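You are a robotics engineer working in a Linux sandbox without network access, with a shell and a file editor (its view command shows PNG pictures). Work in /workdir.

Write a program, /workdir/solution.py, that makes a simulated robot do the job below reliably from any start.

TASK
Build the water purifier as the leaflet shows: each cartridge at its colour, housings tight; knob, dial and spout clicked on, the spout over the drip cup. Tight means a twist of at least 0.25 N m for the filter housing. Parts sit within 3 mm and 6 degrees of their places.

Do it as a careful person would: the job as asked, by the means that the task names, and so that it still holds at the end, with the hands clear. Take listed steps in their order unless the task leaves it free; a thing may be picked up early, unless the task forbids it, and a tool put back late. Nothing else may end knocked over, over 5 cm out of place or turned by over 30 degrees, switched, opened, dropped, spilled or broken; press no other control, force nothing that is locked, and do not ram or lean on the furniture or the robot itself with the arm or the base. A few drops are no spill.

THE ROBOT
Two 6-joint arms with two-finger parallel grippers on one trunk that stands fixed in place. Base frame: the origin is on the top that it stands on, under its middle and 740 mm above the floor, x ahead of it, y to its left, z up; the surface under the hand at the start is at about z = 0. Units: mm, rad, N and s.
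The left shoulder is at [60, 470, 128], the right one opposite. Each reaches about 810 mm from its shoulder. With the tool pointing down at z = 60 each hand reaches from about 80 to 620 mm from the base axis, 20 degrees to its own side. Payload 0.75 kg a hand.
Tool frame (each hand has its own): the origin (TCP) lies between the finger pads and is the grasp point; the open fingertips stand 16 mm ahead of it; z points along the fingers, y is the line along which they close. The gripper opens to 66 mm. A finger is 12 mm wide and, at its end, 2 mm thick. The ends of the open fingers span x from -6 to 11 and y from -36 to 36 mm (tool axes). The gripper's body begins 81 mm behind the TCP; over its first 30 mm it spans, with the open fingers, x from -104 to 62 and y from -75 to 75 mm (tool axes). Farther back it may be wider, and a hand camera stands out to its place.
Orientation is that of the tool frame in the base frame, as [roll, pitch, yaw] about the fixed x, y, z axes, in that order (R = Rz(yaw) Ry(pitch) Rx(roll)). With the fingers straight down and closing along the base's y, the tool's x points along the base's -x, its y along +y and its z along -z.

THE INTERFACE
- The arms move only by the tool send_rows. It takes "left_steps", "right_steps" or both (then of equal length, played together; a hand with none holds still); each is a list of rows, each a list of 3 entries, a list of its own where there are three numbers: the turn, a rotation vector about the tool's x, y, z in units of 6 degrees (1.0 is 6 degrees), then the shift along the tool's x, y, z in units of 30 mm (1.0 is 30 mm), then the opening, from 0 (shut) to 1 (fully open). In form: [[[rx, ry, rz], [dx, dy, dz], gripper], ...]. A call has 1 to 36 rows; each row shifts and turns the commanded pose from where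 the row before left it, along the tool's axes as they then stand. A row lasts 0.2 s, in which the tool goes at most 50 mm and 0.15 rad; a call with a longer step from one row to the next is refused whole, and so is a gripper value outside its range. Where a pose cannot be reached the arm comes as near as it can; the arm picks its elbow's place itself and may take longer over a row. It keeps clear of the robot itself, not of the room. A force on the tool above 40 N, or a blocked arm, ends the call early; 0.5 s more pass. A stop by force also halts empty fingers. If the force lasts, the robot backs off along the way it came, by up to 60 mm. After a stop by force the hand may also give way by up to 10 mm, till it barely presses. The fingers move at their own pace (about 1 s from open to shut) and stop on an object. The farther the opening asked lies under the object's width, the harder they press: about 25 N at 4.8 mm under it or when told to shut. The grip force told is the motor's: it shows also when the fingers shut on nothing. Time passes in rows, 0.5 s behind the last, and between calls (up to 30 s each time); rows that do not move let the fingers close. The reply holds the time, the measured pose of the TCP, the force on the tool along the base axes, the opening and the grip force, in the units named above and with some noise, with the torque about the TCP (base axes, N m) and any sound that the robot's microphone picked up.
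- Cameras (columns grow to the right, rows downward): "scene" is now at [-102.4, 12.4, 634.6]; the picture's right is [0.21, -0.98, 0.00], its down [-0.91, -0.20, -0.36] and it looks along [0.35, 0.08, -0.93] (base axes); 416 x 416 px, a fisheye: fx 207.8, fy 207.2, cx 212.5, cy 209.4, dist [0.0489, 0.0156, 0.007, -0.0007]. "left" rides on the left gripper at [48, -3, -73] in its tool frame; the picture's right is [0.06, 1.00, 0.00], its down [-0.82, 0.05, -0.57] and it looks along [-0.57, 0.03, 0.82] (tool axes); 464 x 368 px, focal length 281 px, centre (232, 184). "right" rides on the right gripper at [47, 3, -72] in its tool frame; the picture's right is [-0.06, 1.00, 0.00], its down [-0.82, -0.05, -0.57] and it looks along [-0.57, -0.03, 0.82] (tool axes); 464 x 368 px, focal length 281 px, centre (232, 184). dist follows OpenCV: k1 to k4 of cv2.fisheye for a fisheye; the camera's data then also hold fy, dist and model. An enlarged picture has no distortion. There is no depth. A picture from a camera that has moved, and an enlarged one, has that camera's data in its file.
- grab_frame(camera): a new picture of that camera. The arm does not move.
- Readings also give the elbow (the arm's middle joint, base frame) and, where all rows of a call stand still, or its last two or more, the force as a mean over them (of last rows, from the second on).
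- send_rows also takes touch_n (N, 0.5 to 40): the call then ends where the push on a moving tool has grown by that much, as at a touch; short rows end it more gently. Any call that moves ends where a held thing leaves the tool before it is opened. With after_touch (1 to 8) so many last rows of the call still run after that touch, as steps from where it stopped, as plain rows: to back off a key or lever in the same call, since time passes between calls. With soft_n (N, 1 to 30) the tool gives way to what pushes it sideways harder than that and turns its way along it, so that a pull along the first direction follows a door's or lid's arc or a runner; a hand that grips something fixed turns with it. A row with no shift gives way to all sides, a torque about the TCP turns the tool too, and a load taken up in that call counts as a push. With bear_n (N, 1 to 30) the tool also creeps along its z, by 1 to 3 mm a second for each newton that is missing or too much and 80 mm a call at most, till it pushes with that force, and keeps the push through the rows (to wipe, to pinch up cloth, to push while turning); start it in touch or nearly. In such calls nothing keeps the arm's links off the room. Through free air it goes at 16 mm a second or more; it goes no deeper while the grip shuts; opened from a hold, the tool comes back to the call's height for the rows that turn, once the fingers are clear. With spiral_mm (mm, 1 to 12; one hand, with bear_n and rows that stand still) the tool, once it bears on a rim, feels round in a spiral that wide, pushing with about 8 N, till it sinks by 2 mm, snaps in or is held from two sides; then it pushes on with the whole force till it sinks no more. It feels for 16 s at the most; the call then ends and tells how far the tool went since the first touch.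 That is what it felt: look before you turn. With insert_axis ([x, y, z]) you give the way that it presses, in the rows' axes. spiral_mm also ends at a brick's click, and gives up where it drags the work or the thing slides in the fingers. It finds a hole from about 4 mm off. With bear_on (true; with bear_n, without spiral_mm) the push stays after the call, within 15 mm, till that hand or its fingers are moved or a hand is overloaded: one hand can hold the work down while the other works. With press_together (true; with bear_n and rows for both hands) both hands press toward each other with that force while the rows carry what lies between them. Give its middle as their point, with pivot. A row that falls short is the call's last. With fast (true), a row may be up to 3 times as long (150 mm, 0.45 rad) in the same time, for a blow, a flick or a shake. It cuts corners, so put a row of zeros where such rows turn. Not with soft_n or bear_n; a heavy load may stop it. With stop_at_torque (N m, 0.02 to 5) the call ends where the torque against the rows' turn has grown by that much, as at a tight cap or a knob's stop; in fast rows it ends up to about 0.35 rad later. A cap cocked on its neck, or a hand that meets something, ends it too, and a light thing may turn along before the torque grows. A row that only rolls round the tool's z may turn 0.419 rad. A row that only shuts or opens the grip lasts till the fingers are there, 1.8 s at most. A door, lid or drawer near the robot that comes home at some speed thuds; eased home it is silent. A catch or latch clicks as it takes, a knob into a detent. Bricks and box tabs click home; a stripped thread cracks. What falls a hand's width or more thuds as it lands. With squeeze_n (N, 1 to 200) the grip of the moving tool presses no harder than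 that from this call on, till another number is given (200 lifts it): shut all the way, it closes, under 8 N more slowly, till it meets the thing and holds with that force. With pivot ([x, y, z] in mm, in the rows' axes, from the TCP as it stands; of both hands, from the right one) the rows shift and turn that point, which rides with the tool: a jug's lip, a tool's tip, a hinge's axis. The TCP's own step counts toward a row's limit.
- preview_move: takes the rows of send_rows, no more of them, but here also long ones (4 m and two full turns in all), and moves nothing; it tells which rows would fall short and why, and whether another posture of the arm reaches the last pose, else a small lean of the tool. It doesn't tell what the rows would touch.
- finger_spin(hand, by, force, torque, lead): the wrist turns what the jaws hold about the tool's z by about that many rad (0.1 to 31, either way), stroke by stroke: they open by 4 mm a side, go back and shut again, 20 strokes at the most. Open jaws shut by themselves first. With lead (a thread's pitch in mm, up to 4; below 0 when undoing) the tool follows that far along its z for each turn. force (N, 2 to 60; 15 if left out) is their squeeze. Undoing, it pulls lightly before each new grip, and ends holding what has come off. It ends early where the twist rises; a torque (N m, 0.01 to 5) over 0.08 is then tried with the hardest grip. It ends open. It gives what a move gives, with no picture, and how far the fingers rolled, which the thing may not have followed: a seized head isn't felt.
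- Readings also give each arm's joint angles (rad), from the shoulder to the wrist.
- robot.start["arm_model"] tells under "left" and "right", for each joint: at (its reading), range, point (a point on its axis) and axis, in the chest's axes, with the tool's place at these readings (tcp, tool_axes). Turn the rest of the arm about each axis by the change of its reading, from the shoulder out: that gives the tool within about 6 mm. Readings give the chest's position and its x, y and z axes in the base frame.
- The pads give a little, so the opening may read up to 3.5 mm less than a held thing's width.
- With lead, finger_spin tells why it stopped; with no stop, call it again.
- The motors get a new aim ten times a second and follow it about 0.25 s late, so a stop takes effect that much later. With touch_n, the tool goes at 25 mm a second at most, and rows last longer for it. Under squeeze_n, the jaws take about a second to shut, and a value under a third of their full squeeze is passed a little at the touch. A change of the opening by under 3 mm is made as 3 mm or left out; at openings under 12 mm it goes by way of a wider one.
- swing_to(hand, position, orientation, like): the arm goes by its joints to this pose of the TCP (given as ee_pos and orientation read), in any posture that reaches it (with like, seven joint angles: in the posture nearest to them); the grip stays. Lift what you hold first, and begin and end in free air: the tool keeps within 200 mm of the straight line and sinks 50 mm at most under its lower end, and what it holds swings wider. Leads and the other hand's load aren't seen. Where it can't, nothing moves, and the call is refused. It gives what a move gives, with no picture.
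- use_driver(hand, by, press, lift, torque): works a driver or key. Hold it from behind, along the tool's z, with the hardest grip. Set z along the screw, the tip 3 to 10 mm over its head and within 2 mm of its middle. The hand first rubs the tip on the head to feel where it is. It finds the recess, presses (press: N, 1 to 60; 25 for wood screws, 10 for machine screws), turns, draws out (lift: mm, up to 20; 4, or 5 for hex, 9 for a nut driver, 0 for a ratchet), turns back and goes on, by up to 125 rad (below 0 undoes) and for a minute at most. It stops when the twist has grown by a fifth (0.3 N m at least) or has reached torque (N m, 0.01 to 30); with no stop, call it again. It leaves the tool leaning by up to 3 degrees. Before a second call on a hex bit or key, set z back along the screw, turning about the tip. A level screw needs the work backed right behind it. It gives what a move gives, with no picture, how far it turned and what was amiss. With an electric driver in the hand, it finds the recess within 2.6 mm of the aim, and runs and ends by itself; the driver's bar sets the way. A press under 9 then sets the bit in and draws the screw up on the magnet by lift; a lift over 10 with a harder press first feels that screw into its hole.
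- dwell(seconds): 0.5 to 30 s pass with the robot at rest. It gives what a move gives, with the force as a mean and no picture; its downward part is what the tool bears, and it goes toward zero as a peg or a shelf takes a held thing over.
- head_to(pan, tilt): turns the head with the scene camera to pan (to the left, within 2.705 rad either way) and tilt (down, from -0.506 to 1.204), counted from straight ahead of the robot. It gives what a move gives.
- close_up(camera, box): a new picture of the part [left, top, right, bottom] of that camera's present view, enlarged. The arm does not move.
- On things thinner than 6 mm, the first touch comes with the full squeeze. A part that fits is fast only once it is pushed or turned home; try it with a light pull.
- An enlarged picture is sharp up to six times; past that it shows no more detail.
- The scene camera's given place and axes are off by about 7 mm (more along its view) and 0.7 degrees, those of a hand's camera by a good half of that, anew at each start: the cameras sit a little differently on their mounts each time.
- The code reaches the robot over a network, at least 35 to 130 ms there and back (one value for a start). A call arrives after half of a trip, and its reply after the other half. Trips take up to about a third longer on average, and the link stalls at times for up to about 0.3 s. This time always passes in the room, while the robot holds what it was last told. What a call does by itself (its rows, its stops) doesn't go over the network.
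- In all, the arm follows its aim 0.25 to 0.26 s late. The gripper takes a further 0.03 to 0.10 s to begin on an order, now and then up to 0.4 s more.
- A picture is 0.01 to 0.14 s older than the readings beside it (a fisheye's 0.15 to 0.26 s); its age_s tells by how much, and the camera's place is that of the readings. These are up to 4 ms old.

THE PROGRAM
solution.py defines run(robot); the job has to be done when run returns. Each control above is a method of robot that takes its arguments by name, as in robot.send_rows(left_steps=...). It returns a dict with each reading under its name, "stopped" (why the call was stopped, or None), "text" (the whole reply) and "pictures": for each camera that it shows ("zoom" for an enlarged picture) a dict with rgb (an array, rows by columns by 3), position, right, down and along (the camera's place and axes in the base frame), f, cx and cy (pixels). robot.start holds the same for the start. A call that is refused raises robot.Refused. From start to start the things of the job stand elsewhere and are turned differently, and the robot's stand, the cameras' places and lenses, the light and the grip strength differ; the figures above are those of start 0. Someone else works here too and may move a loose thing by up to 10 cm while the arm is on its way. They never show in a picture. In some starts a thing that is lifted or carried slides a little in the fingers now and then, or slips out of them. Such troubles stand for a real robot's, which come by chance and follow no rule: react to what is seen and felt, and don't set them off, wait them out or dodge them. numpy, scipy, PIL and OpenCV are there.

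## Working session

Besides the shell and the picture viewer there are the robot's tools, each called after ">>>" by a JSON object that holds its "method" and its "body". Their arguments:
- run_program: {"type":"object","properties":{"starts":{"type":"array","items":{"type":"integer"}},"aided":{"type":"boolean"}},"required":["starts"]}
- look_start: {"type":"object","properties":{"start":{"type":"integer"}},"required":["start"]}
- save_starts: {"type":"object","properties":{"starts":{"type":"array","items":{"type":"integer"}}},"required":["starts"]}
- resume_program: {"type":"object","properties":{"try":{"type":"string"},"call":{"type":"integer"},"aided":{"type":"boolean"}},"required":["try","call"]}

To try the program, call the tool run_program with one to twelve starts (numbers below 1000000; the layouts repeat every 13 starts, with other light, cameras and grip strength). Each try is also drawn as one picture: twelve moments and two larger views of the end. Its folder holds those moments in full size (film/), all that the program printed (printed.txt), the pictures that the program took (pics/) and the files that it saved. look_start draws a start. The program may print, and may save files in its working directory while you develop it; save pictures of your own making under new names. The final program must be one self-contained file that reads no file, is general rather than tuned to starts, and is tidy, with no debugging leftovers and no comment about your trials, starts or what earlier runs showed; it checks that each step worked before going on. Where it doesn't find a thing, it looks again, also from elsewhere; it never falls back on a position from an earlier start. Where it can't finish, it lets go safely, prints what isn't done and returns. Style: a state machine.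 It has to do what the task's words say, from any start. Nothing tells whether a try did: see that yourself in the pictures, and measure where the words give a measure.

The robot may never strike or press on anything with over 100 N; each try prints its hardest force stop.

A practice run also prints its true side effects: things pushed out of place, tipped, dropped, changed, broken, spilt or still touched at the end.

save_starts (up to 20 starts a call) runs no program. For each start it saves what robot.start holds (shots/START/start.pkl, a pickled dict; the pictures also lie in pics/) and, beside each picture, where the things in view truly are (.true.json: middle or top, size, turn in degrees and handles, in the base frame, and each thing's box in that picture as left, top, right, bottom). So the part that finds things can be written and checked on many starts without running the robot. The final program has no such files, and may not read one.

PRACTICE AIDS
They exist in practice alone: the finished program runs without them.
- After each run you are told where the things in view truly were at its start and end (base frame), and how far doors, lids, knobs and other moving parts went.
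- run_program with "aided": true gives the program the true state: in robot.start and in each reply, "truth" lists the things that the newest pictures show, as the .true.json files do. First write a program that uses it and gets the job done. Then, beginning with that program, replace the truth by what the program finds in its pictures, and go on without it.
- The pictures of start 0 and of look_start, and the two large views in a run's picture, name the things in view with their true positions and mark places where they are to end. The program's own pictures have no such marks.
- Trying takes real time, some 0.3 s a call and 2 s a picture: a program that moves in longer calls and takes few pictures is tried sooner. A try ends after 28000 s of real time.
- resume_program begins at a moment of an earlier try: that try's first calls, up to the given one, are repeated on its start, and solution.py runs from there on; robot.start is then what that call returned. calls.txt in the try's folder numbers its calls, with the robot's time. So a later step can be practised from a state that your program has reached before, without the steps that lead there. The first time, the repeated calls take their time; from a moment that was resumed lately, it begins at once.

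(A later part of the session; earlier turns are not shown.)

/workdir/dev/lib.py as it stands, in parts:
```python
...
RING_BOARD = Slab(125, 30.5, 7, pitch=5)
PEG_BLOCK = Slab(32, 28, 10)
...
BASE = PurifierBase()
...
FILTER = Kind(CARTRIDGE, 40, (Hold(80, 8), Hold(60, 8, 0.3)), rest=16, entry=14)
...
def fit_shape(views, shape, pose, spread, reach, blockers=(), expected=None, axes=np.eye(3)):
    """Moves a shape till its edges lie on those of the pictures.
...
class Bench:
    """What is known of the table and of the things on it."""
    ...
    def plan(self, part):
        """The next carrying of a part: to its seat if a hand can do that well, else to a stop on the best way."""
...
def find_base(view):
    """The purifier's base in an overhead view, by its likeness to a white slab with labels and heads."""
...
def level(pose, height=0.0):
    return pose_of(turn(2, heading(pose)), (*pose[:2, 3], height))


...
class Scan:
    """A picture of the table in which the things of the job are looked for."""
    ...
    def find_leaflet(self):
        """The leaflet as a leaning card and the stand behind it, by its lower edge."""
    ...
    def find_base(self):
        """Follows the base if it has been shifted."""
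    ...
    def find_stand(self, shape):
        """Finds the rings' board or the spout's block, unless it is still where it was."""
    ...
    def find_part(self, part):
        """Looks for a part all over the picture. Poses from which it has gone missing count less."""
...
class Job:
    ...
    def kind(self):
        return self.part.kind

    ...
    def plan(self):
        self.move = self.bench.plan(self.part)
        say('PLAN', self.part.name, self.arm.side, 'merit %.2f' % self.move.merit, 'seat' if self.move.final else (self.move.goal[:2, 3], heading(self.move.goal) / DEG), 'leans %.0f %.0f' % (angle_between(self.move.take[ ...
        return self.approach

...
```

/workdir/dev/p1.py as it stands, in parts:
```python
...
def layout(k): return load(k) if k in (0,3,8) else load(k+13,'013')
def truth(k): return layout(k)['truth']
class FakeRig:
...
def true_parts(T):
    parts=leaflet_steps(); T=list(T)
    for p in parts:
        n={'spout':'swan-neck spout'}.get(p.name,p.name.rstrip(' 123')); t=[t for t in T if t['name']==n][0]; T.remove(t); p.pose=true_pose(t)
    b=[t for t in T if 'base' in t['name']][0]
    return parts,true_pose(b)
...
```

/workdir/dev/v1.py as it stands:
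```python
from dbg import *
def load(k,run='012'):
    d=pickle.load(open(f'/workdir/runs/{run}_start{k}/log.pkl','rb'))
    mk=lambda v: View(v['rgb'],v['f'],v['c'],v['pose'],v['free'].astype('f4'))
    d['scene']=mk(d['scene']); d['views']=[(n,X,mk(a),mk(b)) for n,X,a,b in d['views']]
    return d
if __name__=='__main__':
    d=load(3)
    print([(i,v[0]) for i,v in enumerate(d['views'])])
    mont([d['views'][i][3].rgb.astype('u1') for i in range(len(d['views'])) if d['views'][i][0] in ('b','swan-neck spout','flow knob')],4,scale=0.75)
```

```bash
cd /workdir; python3 dev/mont.py 3 0.8 runs/043_start52/v0108_sight.jpg runs/043_start52/v0167_sight.jpg runs/043_start52/v0199_sight.jpg runs/043_start56/v0103_sight.jpg runs/043_start61/v0120_sight.jpg runs/043_start61/v0150_grip.jpg; awk '$1>=108 && $1<=123 && $1 ~ /^[0-9]+$/ {print}' runs/043_start52/texts.txt | cut -c1-120; sed -n 1,60p dev/src/20_shapes.py
```

```text
108 close_up {'camera': 'right', 'box': [87, 18, 266, 160]} None 
109 send_rows {'right_steps': 5} 239.6 right joints allow a turn about the tool's z of: [2.269, -3.665]
110 send_rows {'right_steps': 11, 'touch_n': 25} 242.8 right joints allow a turn about the tool's z of: [2.269, -3.665]
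111 send_rows {'right_steps': 1} 243.8 right joints allow a turn about the tool's z of: [2.269, -3.665]
112 send_rows {'right_steps': 1} 244.9 right joints allow a turn about the tool's z of: [2.269, -3.665]
113 send_rows {'right_steps': 1} 245.9 right joints allow a turn about the tool's z of: [2.269, -3.665]
114 send_rows {'right_steps': 1} 247.0 right joints allow a turn about the tool's z of: [2.269, -3.665]
115 send_rows {'right_steps': 1} 248.0 right joints allow a turn about the tool's z of: [2.269, -3.665]
116 send_rows {'right_steps': 1} 249.0 right joints allow a turn about the tool's z of: [2.269, -3.665]
117 send_rows {'right_steps': 1} 250.1 right joints allow a turn about the tool's z of: [2.269, -3.665]
118 send_rows {'right_steps': 1} 251.2 right joints allow a turn about the tool's z of: [2.269, -3.665]
119 send_rows {'right_steps': 1, 'squeeze_n': 200} 252.4 right joints allow a turn about the tool's z of: [2.269, -3.665
120 send_rows {'right_steps': 1, 'squeeze_n': 200} 253.6 right joints allow a turn about the tool's z of: [2.269, -3.665
121 swing_to {'hand': 'right', 'position': [340.54, -36.88, 40.28], 'like': [1.05, 0.46, 0.0, 1.6, -0.21, 0.76, 0.69], '
122 send_rows {'right_steps': 9} 257.2 right joints allow a turn about the tool's z of: [2.269, -3.665]
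123 send_rows {'right_steps': 20} 262.2 right joints allow a turn about the tool's z of: [2.967, -2.967]
# ------------------------------------------------------------------ shapes
# A shape tells the edges that an eye sees of it, as rows of
# (x, y, z, direction along the edge, direction out of the edge's dark side, weight, kind).

ANY_EDGE, DARK_INSIDE, DARK_LINE = 0, 1, 2


def edge_rows(points, along, out=0.0, weight=1.0, kind=ANY_EDGE):
    rows = np.zeros((len(points), 11))
    rows[:, :3], rows[:, 3:6], rows[:, 6:9], rows[:, 9], rows[:, 10] = points, along, out, weight, kind
    return rows


def line_edge(start, end, pitch, **looks):
    along = np.subtract(end, start)
    count = max(2, int(np.linalg.norm(along) / pitch))
    share = (np.arange(count)[:, None] + 0.5) / count
    return edge_rows(np.add(start, share * along), unit(along), **looks)


def sides(half):
    """Of a rectangle's sides: the outward and the lengthwise direction, the distance and the half length."""
    return [(sign * out, along, reach, length) for sign in (-1, 1)
            for out, along, reach, length in ((X_AXIS, Y_AXIS, *half), (Y_AXIS, X_AXIS, *half[::-1]))]


class Lathe:
    """A turned shape. Its profile (radius, height, how plainly that corner shows) runs
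    outward along the bottom, up the outside and inward over the top. Its colour is
    sampled on a cylinder within it (radius, lowest and highest point)."""
    round = True

    def __init__(self, profile, kind=ANY_EDGE, pitch=2.5, within=(0, 0, 0)):
        self.profile = np.array(profile, float)
        self.kind, self.pitch = kind, pitch
        corners = self.profile[:, :2]
        self.radius, self.height = corners.max(0)
        self.centre, self.size = UP * self.height / 2, np.hypot(2 * self.radius, self.height)
        run = np.roll(corners, -1, 0) - corners
        self.normals = unit(np.stack([run[:, 1], -run[:, 0]], 1))
        self.solids = self.blinds = [cylinder(self.radius, 0, self.height)]
        bore = corners[:, 0].min()
        if bore > self.height / 2:
            wall = carry(pose_of(place=self.centre), turn(2, np.arange(13) * 30 * DEG)[..., 0] * (bore + self.radius) / 2)
            self.blinds = [rod(a, b, np.hypot(self.radius - bore, self.height) / 2.4) for a, b in zip(wall, wall[1:])]
        angles = np.arange(34) * 2.4
        self.samples = np.c_[within[0] * np.cos(angles), within[0] * np.sin(angles), np.linspace(*within[1:], 34)]
        section = np.zeros((int(self.height * 8) + 16, int(self.radius * 8) + 16), np.uint8)
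        cv2.fillPoly(section, [np.round(corners * 8 + (0, 8)).astype(np.int32)], 1)
        self.section = cv2.erode(section, np.ones((5, 5), np.uint8))

    def hidden(self, points, eye):
        steps = np.geomspace(0.7, 2 * self.radius + self.height, 28)[:, None, None]
        p = points + steps * unit(eye - points)
        row = np.clip(p[..., 2] * 8 + 8.5, 0, self.section.shape[0] - 1).astype(int)
        column = np.clip(np.hypot(p[..., 0], p[..., 1]) * 8 + 0.5, 0, self.section.shape[1] - 1).astype(int)
        return self.section[row, column].any(0)

    def edges(self, eye):
        rows = []
```

View /tmp/a.png

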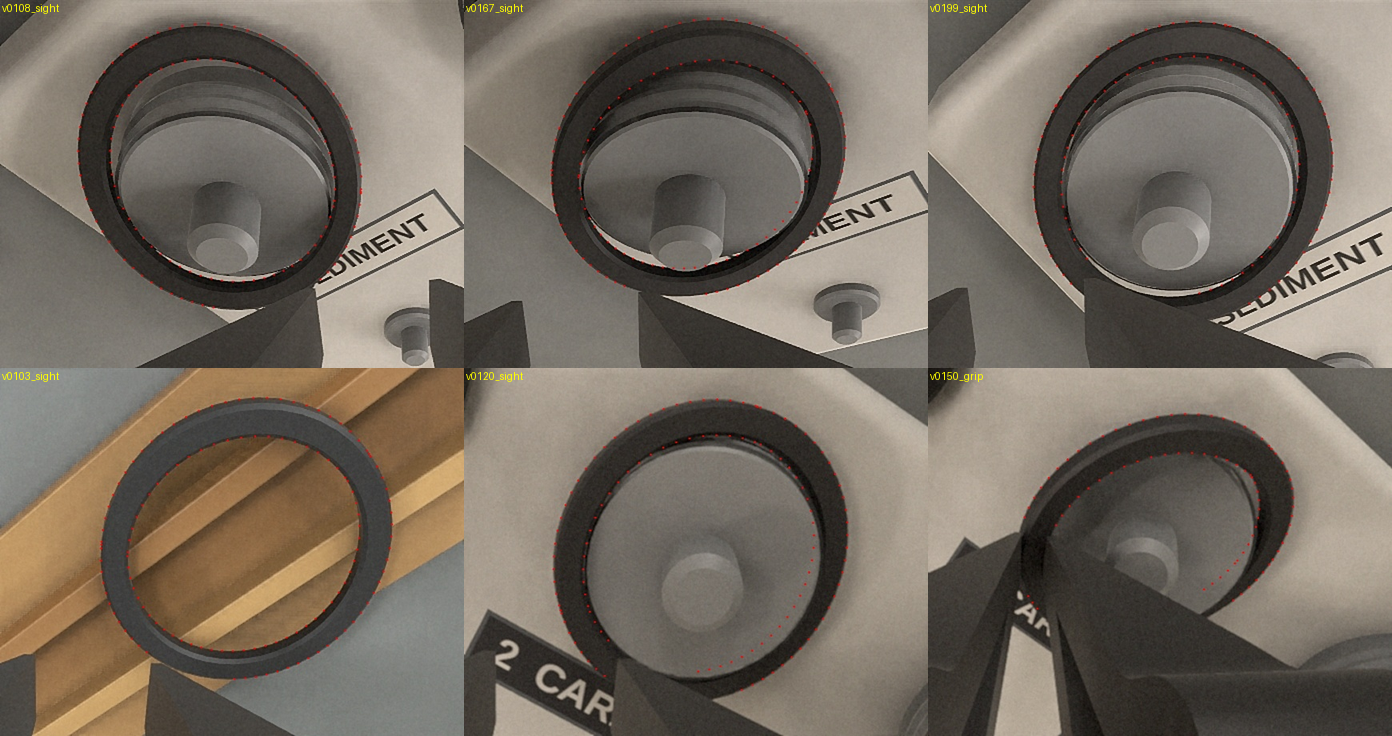

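```bash
cd /workdir/dev; cp -r src src_v6; cat d1.py; grep -n "def best_poses" -A32 src/30_vision.py; grep -n "def clearance" -B1 -A3 src/50_planning.py | head -3; sed -n 1,62p src/60_survey.py; python3 - <<'E'
import numpy as np,glob
D=[]
for f in glob.glob('/workdir/runs/043_start*/sag.txt'):
    for l in open(f):
        p=l.split(); D.append(np.array(p[2:],float)[24:30])
D=np.abs(np.array(D)); print(len(D)); print(np.percentile(D,[50,90,99,99.8,100],axis=0).round(4))
E
```

```text
from p1 import *
import lib
V='-v' in sys.argv
if not V: lib.say=lambda *a:0
rig=FakeRig(st)
for k in [int(a) for a in sys.argv[1:] if a!='-v']:
    v=layout(k)['scene']; tp,B=true_parts(truth(k)); t0=time.time()
    fb=fit_shape([v],BASE,B,[.002,.002,.03,6,6,.5],8); bench=Bench(rig.arms,level(fb.pose)); sc=Scan(v,bench)
    bench.fixtures+=sc.find_leaflet(); sc.find_base(); t1=time.time(); sc.find_loose_things(); t2=time.time()
    out=[]; fix=bench.base@inverse(B)
    for q in tp: q.pose=fix@q.pose
    for p in bench.parts:
        if p.pose is None: out.append(p.name+' NONE'); continue
        c=[q for q in tp if q.name.rstrip(' 123')==p.name.rstrip(' 123')]; q=min(c,key=lambda q:np.linalg.norm(q.middle-p.middle))
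        e=np.linalg.norm(q.middle-p.middle); a=angle_between(q.pose[:3,2],p.pose[:3,2])/DEG if p.kind.shape.round else np.linalg.norm(step_between(q.pose,p.pose)[:3])/DEG
        s=sc.judge(p.kind.shape,p.colour,p.pose,bench.solids(p))[0]
        out.append('%d'%(s*100)+('' if e<8 and a<6 else '(%s e%.0f a%.0f)'%(p.name,e,a)))
    L=bench.fixtures[-1]
    print(k,'base%.2f'%fb.found,len(bench.stands),'leaf',carry(L.pose,(-75,0,-157))[:2].round(),round(L.half[1]),' '.join(out),'t %.0f %.0f'%(t1-t0,t2-t1),flush=True)
113:def best_poses(view, shape, poses, sigma, wanted, apart):
114-    """The few poses out of many that agree best with the picture, each unlike the better ones."""
115-    if len(poses) > 3000:
116-        rough = agreement(view, shape, poses, sigma, 20)
117-        poses = poses[np.argsort(-rough)[:max(3000, len(poses) // 25)]]
118-    if not len(poses):
119-        return []
120-    poses = poses[np.argsort(-agreement(view, shape, poses, sigma, 100))]
121-    marks = poses[:, :3, 3:] + poses[:, :3, :3] @ np.diag([0.0 if shape.round else 60.0, 0.0, 60.0])
122-    chosen, left = [], np.ones(len(poses), bool)
123-    while left.any() and len(chosen) < wanted:
124-        i = np.argmax(left)
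125-        chosen.append(poses[i])
126-        left &= np.linalg.norm(marks - marks[i], axis=1).max(1) > apart
127-    return chosen
128-
129-
130-@dataclass
131-class Fit:
132-    """A shape's pose, the shares of its visible edges and of its outline that were found there,
133-    the share of its edges that is visible, and the information matrix of a step from that pose."""
134-    pose: np.ndarray
135-    found: float = 0.0
136-    outline: float = 0.0
137-    visible: float = 0.0
138-    information: np.ndarray = field(default_factory=lambda: np.zeros((6, 6)))
139-
140-
141-def edge_candidates(view, edges, pixels, normal, reach):
142-    """For each edge point: the offsets (px) along its normal of the best few edges, and their strengths."""
143-    energy, bright, grain = view.slopes(1.0)
144-    step = 0.5 if reach < 8 else 1.0
145-    offsets = span(reach + 1, step)
9-
10:def clearance(points, solids, limit=26.0):
11-    """The least distance of each set of points (..., n, 3) from the solids, up to the limit."""
# ------------------------------------------------------------- head camera

def fisheye_pixels(picture, points):
    c = carry(inverse(camera_pose(picture)), points)
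    angle = np.arctan2(np.hypot(c[:, 0], c[:, 1]), c[:, 2])
    bent = angle * np.polyval([*picture["dist"][::-1], 1], angle ** 2)
    return (picture["cx"], picture["cy"]) + unit(c[:, :2]) * bent[:, None] * (picture["f"], picture["fy"])


class HeadCamera:
    """Joins enlarged pictures into one view that looks straight down from the head."""
    area = np.array([(-20.0, -720.0), (720.0, 660.0)])
    tile = 340.0

    def __init__(self, rig):
        self.rig = rig
        self.correction = np.eye(4)
        self.angles = self.wide = None

    def turn_to(self, pan, tilt):
        if (pan, tilt) != self.angles:
            self.rig.take(self.rig.robot.head_to(pan=pan, tilt=tilt))
            self.rig.take(self.rig.robot.dwell(seconds=0.5))
            self.angles, self.wide = (pan, tilt), self.rig.robot.grab_frame(camera="scene")["pictures"]["scene"]

    def look(self):
        low, high = self.area
        camera = camera_pose(self.wide) @ self.correction
        eye = camera[:3, 3]
        size = np.ceil(high - low).astype(int)[::-1]
        overhead = pose_of(np.array([[0, -1, 0], [-1, 0, 0], [0, 0, -1]]), eye)
        centre = (high - eye[:2])[::-1]
        pixels = grid(np.arange(size[1]) + 0.5, np.arange(size[0]) + 0.5).reshape(size[1], size[0], 2)
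        table = np.dstack([high - pixels, np.zeros(size[::-1])]).astype(np.float32)
        total, weights = np.zeros((size[1], size[0], 3), np.float32), np.zeros((size[1], size[0], 1), np.float32)
        counts = np.ceil((high - low) / (self.tile * 1.1)).astype(int)
        half = (high - low) / counts / 2
        middles = low + half * (1 + 2 * grid(*map(np.arange, counts)))
        for middle in middles[np.argsort(np.abs(middles[:, 1]) + 0.01 * middles[:, 0])]:
            corners = np.c_[middle + (half + 25) * grid((-1, 0, 1), (-1, 0, 1)), np.zeros(9)]
            outline = fisheye_pixels(self.wide, corners)
            side = min(np.ptp(outline, axis=0).max(), 300)
            corner = np.clip((outline.min(0) + outline.max(0) - side) / 2, 0, self.wide["rgb"].shape[0] - side)
            window = np.round(np.r_[corner, corner + side]).astype(int).tolist()
            picture = self.rig.robot.close_up(camera="scene", box=window)["pictures"]["zoom"]
            tile = View(picture["rgb"], picture["f"], (picture["cx"], picture["cy"]), camera)
            spots = tile.project(table)[0].astype(np.float32)
            colours = cv2.remap(tile.rgb, spots - 0.5, None, cv2.INTER_CUBIC)
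            border = np.minimum(spots, np.subtract(tile.rgb.shape[1::-1], spots)).min(-1, keepdims=True)
            weight = (np.clip(border - 3, 0, 60) ** 2).astype(np.float32)
            shared = (weight[..., 0] > 0) & (weights[..., 0] > 0)
            if shared.sum() > 500:
                colours *= np.median((total[shared] / weights[shared] + 1) / (colours[shared] + 1), axis=0)
            total += colours * weight
            weights += weight
        free = cv2.erode((weights[..., 0] > 0).astype(np.float32), np.ones((7, 7)))
        view = View(total / np.maximum(weights, 1e-6), eye[2], centre, overhead, free)
        for arm in self.rig.arms:
            for points in arm.outline():
                view.cover(points, 4)
        return view

3660
[[0.0006 0.0018 0.0016 0.0011 0.0016 0.0011]
 [0.003  0.0168 0.0158 0.0064 0.0134 0.0057]
 [0.0117 0.0518 0.0527 0.0284 0.048  0.017 ]
 [0.0381 0.0672 0.0672 0.0574 0.0672 0.0299]
 [0.0682 0.0861 0.0835 0.065  0.0835 0.0487]]
```

```bash
cd /workdir/dev; python3 - <<'E'
import numpy as np,glob
np.set_printoptions(suppress=True,linewidth=200)
for k in (62,55,54):
    D=np.array([np.array(l.split()[2:],float) for l in open('/workdir/runs/043_start%d/sag.txt'%k)])
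    print(k,np.percentile(np.abs(D[:,24:30]),[90,97],axis=0).round(3).tolist())
    big=np.flatnonzero(np.abs(D[:,24:30]).max(1)>0.02); print(big)
D=np.array([np.array(l.split()[2:],float) for l in open('/workdir/runs/043_start62/sag.txt')])
big=np.flatnonzero(np.abs(D[:,24:30]).max(1)>0.02)
for i in range(big[0]-3,big[0]+8): print(i,(D[i,12:18]-D[i,6:12]).round(4),D[i,18:24],D[i,24:30].round(3),D[i,-3:])
E
grep -n "def agreement" -A28 src/30_vision.py; sed -i 's/q.middle-p.middle/carry(q.pose,q.kind.shape.centre)-carry(p.pose,p.kind.shape.centre)/g' d1.py; /usr/bin/time -v python3 d1.py 1 2>&1 | grep -i 'maxim\|base'
```

```text
62 [[0.002, 0.005, 0.007, 0.005, 0.004, 0.004], [0.004, 0.008, 0.011, 0.013, 0.005, 0.006]]
[]
55 [[0.002, 0.009, 0.014, 0.004, 0.009, 0.005], [0.004, 0.025, 0.046, 0.006, 0.022, 0.013]]
[250 251 252 253 255 256 257 258 259 286 287 288 289 617 618 619 620 621 622 623 624 625 626 627 628 629 630 631 632 633 634 635 636 637 638 639 640 641 642 643 644 645 646 647]
54 [[0.003, 0.006, 0.005, 0.005, 0.007, 0.004], [0.004, 0.01, 0.008, 0.008, 0.009, 0.008]]
[183 194]
89:def agreement(view, shape, poses, sigma, count):
90-    """How well the picture's edges run along the shape's, for many poses at once (at most 1)."""
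91-    poses = poses.copy()
92-    eyes = np.einsum("nji,nj->ni", poses[:, :3, :3], view.eye - poses[:, :3, 3])
93-    if shape.round:
94-        poses[:, :3, :3] = poses[:, :3, :3] @ turn(2, np.arctan2(eyes[:, 1], eyes[:, 0]))
95-        eyes = np.stack([np.hypot(eyes[:, 0], eyes[:, 1]), 0 * eyes[:, 0], eyes[:, 2]], 1)
96-    keys = np.round(unit(eyes) * 5).astype(int) @ (1, 16, 256)
97-    scores = np.zeros(len(poses))
98-    for key in np.unique(keys):
99-        members = np.flatnonzero(keys == key)
100-        edges = shape.edges(eyes[members].mean(0))
101-        edges = edges[edges[:, 10] != DARK_LINE]
102-        shares = np.cumsum(edges[:, 9]) / edges[:, 9].sum()
103-        edges = edges[np.searchsorted(shares, (np.arange(count) + 0.5) / count)]
104-        for some in np.array_split(members, 1 + len(members) * count // 200000):
105-            pixels, _, normal = in_picture(view, poses[some], edges)
106-            found = look_up(view.directions(sigma), pixels)
107-            score = (found[..., :2] * doubled(normal)).sum(-1)
108-            wrong_way = (edges[:, 10] == DARK_INSIDE) & ((found[..., 2:] * normal).sum(-1) < 0)
109-            scores[some] = np.where(wrong_way, 0, np.maximum(score, -0.2)).mean(1)
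110-    return scores
111-
112-
113-def best_poses(view, shape, poses, sigma, wanted, apart):
114-    """The few poses out of many that agree best with the picture, each unlike the better ones."""
115-    if len(poses) > 3000:
116-        rough = agreement(view, shape, poses, sigma, 20)
117-        poses = poses[np.argsort(-rough)[:max(3000, len(poses) // 25)]]Traceback (most recent call last):
  File "<stdin>", line 9, in <module>
IndexError: index 0 is out of bounds for axis 0 with size 0
```

```bash
cd /workdir/dev; cat lib.py | head -20; cat > x.py <<'E'
import resource,sys,tracemalloc
from p1 import *
import lib
lib.say=lambda *a:0
m=lambda t:print(t,resource.getrusage(resource.RUSAGE_SELF).ru_maxrss//1024,'MB; traced peak',tracemalloc.get_traced_memory()[1]>>20,flush=True) or tracemalloc.reset_peak()
tracemalloc.start()
m('import')
rig=FakeRig(st); k=1
v=layout(k)['scene']; tp,B=true_parts(truth(k)); m('load')
f=find_base(v); m('find_base')
fb=fit_shape([v],BASE,B,[.002,.002,.03,6,6,.5],8); bench=Bench(rig.arms,level(fb.pose)); sc=Scan(v,bench); m('scan')
bench.fixtures+=sc.find_leaflet(); sc.find_base(); m('leaflet')
for s in (RING_BOARD,PEG_BLOCK): sc.find_stand(s); m('stand')
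for p in sorted(bench.parts,key=lambda part: (part.kind is not FILTER, -part.kind.shape.size)): sc.find_part(p); m(p.name)
for i in (0,3,6,14): bench.plan(bench.parts[i]); m('plan%d'%i)
E
python3 x.py
```

```text
"""Builds the three-stage water purifier of the leaflet.

The program finds the parts with the head camera, calibrates both arms on the
purifier's base, and then runs a state machine over the leaflet's steps. Each
part is looked at again by the hand before it is taken, measured in the
fingers, brought over its place, felt home and checked.

Units are mm, rad and N. A pose is a 4 x 4 matrix in the robot's base frame.
"""
from contextlib import suppress
from dataclasses import dataclass, field
from functools import cache

import cv2
import numpy as np
from scipy.optimize import least_squares
from scipy.spatial.transform import Rotation
from scipy.stats import theilslopes

# ---------------------------------------------------------------- geometry
import 122 MB; traced peak 0
load 158 MB; traced peak 35
find_base 226 MB; traced peak 99
scan 228 MB; traced peak 67
leaflet 279 MB; traced peak 142
stand 322 MB; traced peak 188
stand 322 MB; traced peak 173
sediment cartridge 373 MB; traced peak 234
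carbon cartridge 373 MB; traced peak 204
membrane cartridge 373 MB; traced peak 189
spout 373 MB; traced peak 184
filter housing 2 413 MB; traced peak 273
filter housing 1 413 MB; traced peak 254
filter housing 3 413 MB; traced peak 235
sealing ring 1 413 MB; traced peak 199
sealing ring 2 413 MB; traced peak 199
sealing ring 3 413 MB; traced peak 198
drip cup 422 MB; traced peak 248
drip grille 422 MB; traced peak 213
month dial 422 MB; traced peak 190
spout collar 422 MB; traced peak 224
flow knob 422 MB; traced peak 190
plan0 562 MB; traced peak 310
plan3 562 MB; traced peak 279
plan6 562 MB; traced peak 275
plan14 562 MB; traced peak 187
```

```bash
cd /workdir/dev; sed -n 1,88p src/30_vision.py; sed -n 146,224p src/30_vision.py
```

```text
# ------------------------------------------------------------------ vision

def look_up(image, pixels):
    """Bilinear samples of an image at pixel positions of any shape."""
    flat = (pixels.reshape(-1, 2) - 0.5).astype(np.float32)
    padded = np.resize(flat, (-(-len(flat) // 1024), 1024, 2)) if len(flat) else np.zeros((1, 1, 2), np.float32)
    values = cv2.remap(image, padded, None, cv2.INTER_LINEAR, borderMode=cv2.BORDER_CONSTANT)
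    return values.reshape((-1,) + image.shape[2:])[:len(flat)].reshape(pixels.shape[:-1] + image.shape[2:])


def blurred(image, sigma):
    return cv2.GaussianBlur(image, (0, 0), sigma)


class View:
    """A pinhole picture, the pose of its camera and a mask of the pixels that show the room."""

    def __init__(self, rgb, f, centre, pose, free=None):
        self.rgb = np.asarray(rgb, np.float32)
        self.f, self.centre, self.pose = f, np.array(centre, float), pose
        self.free = np.ones(self.rgb.shape[:2], np.float32) if free is None else free
        self.free[:3], self.free[-3:], self.free[:, :3], self.free[:, -3:] = 0, 0, 0, 0
        self.cache = {}

    @property
    def eye(self):
        return self.pose[:3, 3]

    def project(self, points):
        c = (points - self.eye) @ self.pose[:3, :3]
        depth = np.maximum(c[..., 2], 1.0)
        return self.centre + self.f * c[..., :2] / depth[..., None], depth

    def rays(self, pixels):
        flat = (pixels - self.centre) / self.f
        return np.concatenate([flat, np.ones_like(flat[..., :1])], -1) @ self.pose[:3, :3].T

    def shows(self, points):
        return look_up(self.free, self.project(points)[0]) > 0.99

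    def cover(self, points, margin):
        """Masks the outline of the points out."""
        pixels = np.clip(self.project(points)[0], -2e4, 2e4)
        hull = cv2.convexHull(pixels.astype(np.int32))
        cv2.fillConvexPoly(self.free, hull, 0)
        cv2.polylines(self.free, [hull], True, 0, 2 * int(margin) + 1)
        self.cache = {}

    def slopes(self, sigma):
        """Per pixel: the colour gradient's energy, its doubled direction (two values),
        the brightness gradient (two values), the brightness, and the energy of mere grain."""
        if sigma not in self.cache:
            soft = blurred(self.rgb, sigma)
            gx, gy = (cv2.Sobel(soft, -1, 1 - i, i, scale=1 / 8) for i in (0, 1))
            xx, yy, xy = (gx * gx).mean(2), (gy * gy).mean(2), (gx * gy).mean(2)
            grain = 5 * np.percentile((xx + yy)[self.free > 0][::7], 35) + (0.35 / sigma) ** 2
            self.cache[sigma] = (np.dstack([xx + yy, xx - yy, 2 * xy]) * self.free[..., None],
                                 np.dstack([gx.mean(2), gy.mean(2), soft.mean(2)]), grain)
        return self.cache[sigma]

    def directions(self, sigma):
        """Per pixel, whatever the contrast: the edge's doubled and its signed direction."""
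        if (sigma, 0) not in self.cache:
            energy, bright, grain = self.slopes(sigma)
            scale = energy[..., :1] + grain
            self.cache[sigma, 0] = np.dstack([energy[..., 1:] / scale,
                                              bright[..., :2] / np.sqrt(scale) * self.free[..., None]])
        return self.cache[sigma, 0]


def in_picture(view, poses, edges):
    """Pixels, depths and unit normals (out of the dark side) of a shape's edges at one or more poses."""
    relative = inverse(view.pose) @ poses
    axes = np.swapaxes(relative[..., :3, :3], -1, -2).astype(np.float32)
    points = edges[:, :3].astype(np.float32) @ axes + relative[..., None, :3, 3].astype(np.float32)
    depth = np.maximum(points[..., 2:], 1.0)
    flat = points[..., :2] / depth
    along, out = (edges[:, i:i + 3].astype(np.float32) @ axes for i in (3, 6))
    along, out = along[..., :2] - flat * along[..., 2:], out[..., :2] - flat * out[..., 2:]
    normal = unit(np.stack([along[..., 1], -along[..., 0]], -1))
    normal *= np.where((normal * out).sum(-1, keepdims=True) < 0, -1, 1)
    return view.centre + view.f * flat, depth[..., 0], normal


def doubled(normal):
    return np.stack([normal[..., 0] ** 2 - normal[..., 1] ** 2, 2 * normal[..., 0] * normal[..., 1]], -1)


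    line = pixels[:, None] + offsets[:, None] * normal[:, None]
    found, shade = look_up(energy, line), look_up(bright, line)
    aligned = (found[..., 1:] * doubled(normal)[:, None]).sum(-1)
    height = np.sqrt(np.maximum(found[..., 0] + aligned, 0) / 2)
    strength = np.maximum(aligned, 0) / (found[..., 0] + grain)
    rising = (shade[..., :2] * normal[:, None]).sum(-1) > 0
    strength[(edges[:, 10:] == DARK_INSIDE) & ~rising] = 0
    thin = edges[:, 10] == DARK_LINE
    height[thin] = -shade[thin, :, 2]
    k = int(2 / step)
    dip = np.roll(shade[thin, :, 2], k, 1) + np.roll(shade[thin, :, 2], -k, 1) - 2 * shade[thin, :, 2]
    strength[thin] = np.maximum(dip, 0) ** 2 / (dip ** 2 + 16 * grain)
    before, here, after = height[:, :-2], height[:, 1:-1], height[:, 2:]
    places = offsets[1:-1] + step * 0.5 * (after - before) / np.maximum(2 * here - before - after, 1e-6)
    strength = (strength[:, 1:-1] * ((here > before) & (here >= after))) ** 2
    contrast = np.where(thin[:, None], 1.0, here) * (strength > 0)
    strength *= (contrast / np.maximum(contrast.max(1, keepdims=True), 1e-6)) ** 0.3
    best = np.argsort(-strength, 1)[:, :5]
    strength = np.take_along_axis(strength, best, 1)
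    return np.take_along_axis(places, best, 1) * (strength > 0), strength


def fit_shape(views, shape, pose, spread, reach, blockers=(), expected=None, axes=np.eye(3)):
    """Moves a shape till its edges lie on those of the pictures.

    spread: how far it may turn (three angles) and shift (three lengths) from the expected pose,
    about and along the given axes. reach: how far off its edges may be at first, in mm."""
    expected = pose if expected is None else expected
    both = np.kron(np.eye(2), axes)
    prior = both @ np.diag(1 / np.square(spread)) @ both.T
    result = Fit(pose)
    for reach in [reach * 0.55 ** i for i in range(int(np.log(max(reach, 0.6) / 0.6) / 0.6) + 1)] + [0.0]:
        measured, total = [], 0.0
        for view in views:
            edges = shape.edges(carry(inverse(pose), view.eye))
            total += edges[:, 9].sum()
            edges = edges[view.shows(carry(pose, edges[:, :3]))]
            for solid in blockers:
                edges = edges[~solid.hides(carry(pose, edges[:, :3]), view.eye, 1.5)]
            if len(edges) < 6:
                continue
            pixels, depth, normal = in_picture(view, pose, edges)
            scale = view.f / np.median(depth)
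            width = np.clip(reach * scale / 2, max(0.8, 0.15 * scale), 25)
            places, strength = edge_candidates(view, edges, pixels, normal, 2.5 * width)
            measured.append((view, edges, pixels, normal, places, strength, width, np.hypot(1.0, 0.2 * scale)))
        if not measured:
            return Fit(pose)
        for _ in range(4):
            information, pull, found, visible = np.zeros((6, 6)), np.zeros(6), np.zeros(2), np.full(2, 1e-9)
            for view, edges, pixels, normal, places, strength, width, noise in measured:
                points = carry(pose, edges[:, :3])
                now, depth = view.project(points)
                misses = places - ((now - pixels) * normal).sum(1, keepdims=True)
                belief = strength * np.exp(-0.5 * (misses / width) ** 2)
                sure = belief.sum(1) / (belief.sum(1) + 0.15)
                miss = (belief * misses).sum(1) / (belief.sum(1) + 1e-9)
                lean = -((now - view.centre) * normal).sum(1, keepdims=True)
                slope = np.hstack([normal * view.f, lean]) / depth[:, None] @ view.pose[:3, :3].T
                jacobian = np.hstack([np.cross(points - pose[:3, 3], slope), slope])
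                weighted = jacobian.T * (edges[:, 9] * sure / max(noise, width / 2) ** 2)
                information += weighted @ jacobian
                pull += weighted @ miss
                weights = np.array([edges[:, 9], edges[:, 9] == 1])
                found += weights @ np.minimum(belief.max(1) / 0.5, 1)
                visible += weights.sum(1)
            pose = nudged(pose, np.linalg.solve(information + prior, pull + prior @ step_between(pose, expected)))
        result = Fit(pose, *(found / visible), visible[0] / total, information)
    return result


def seek_shape(views, shape, poses, spread, blockers=(), axes=np.eye(3), likely=()):
    """The fit of a shape near one of many poses; near a likely one unless its outline lies clearly better elsewhere."""
    fits = [fit_shape(views, shape, guess, spread, 2.5, blockers, axes=axes)
            for guess in [*likely, *best_poses(views[0], shape, poses, 1.0, 10, 2.5)]]
    say('   seek', ' '.join('%.2f' % fit.outline for fit in fits))  #dev
    return fits[np.argmax([0.8 * fit.outline + 0.2 * fit.found + 0.1 * (i < len(likely)) for i, fit in enumerate(fits)])]
```

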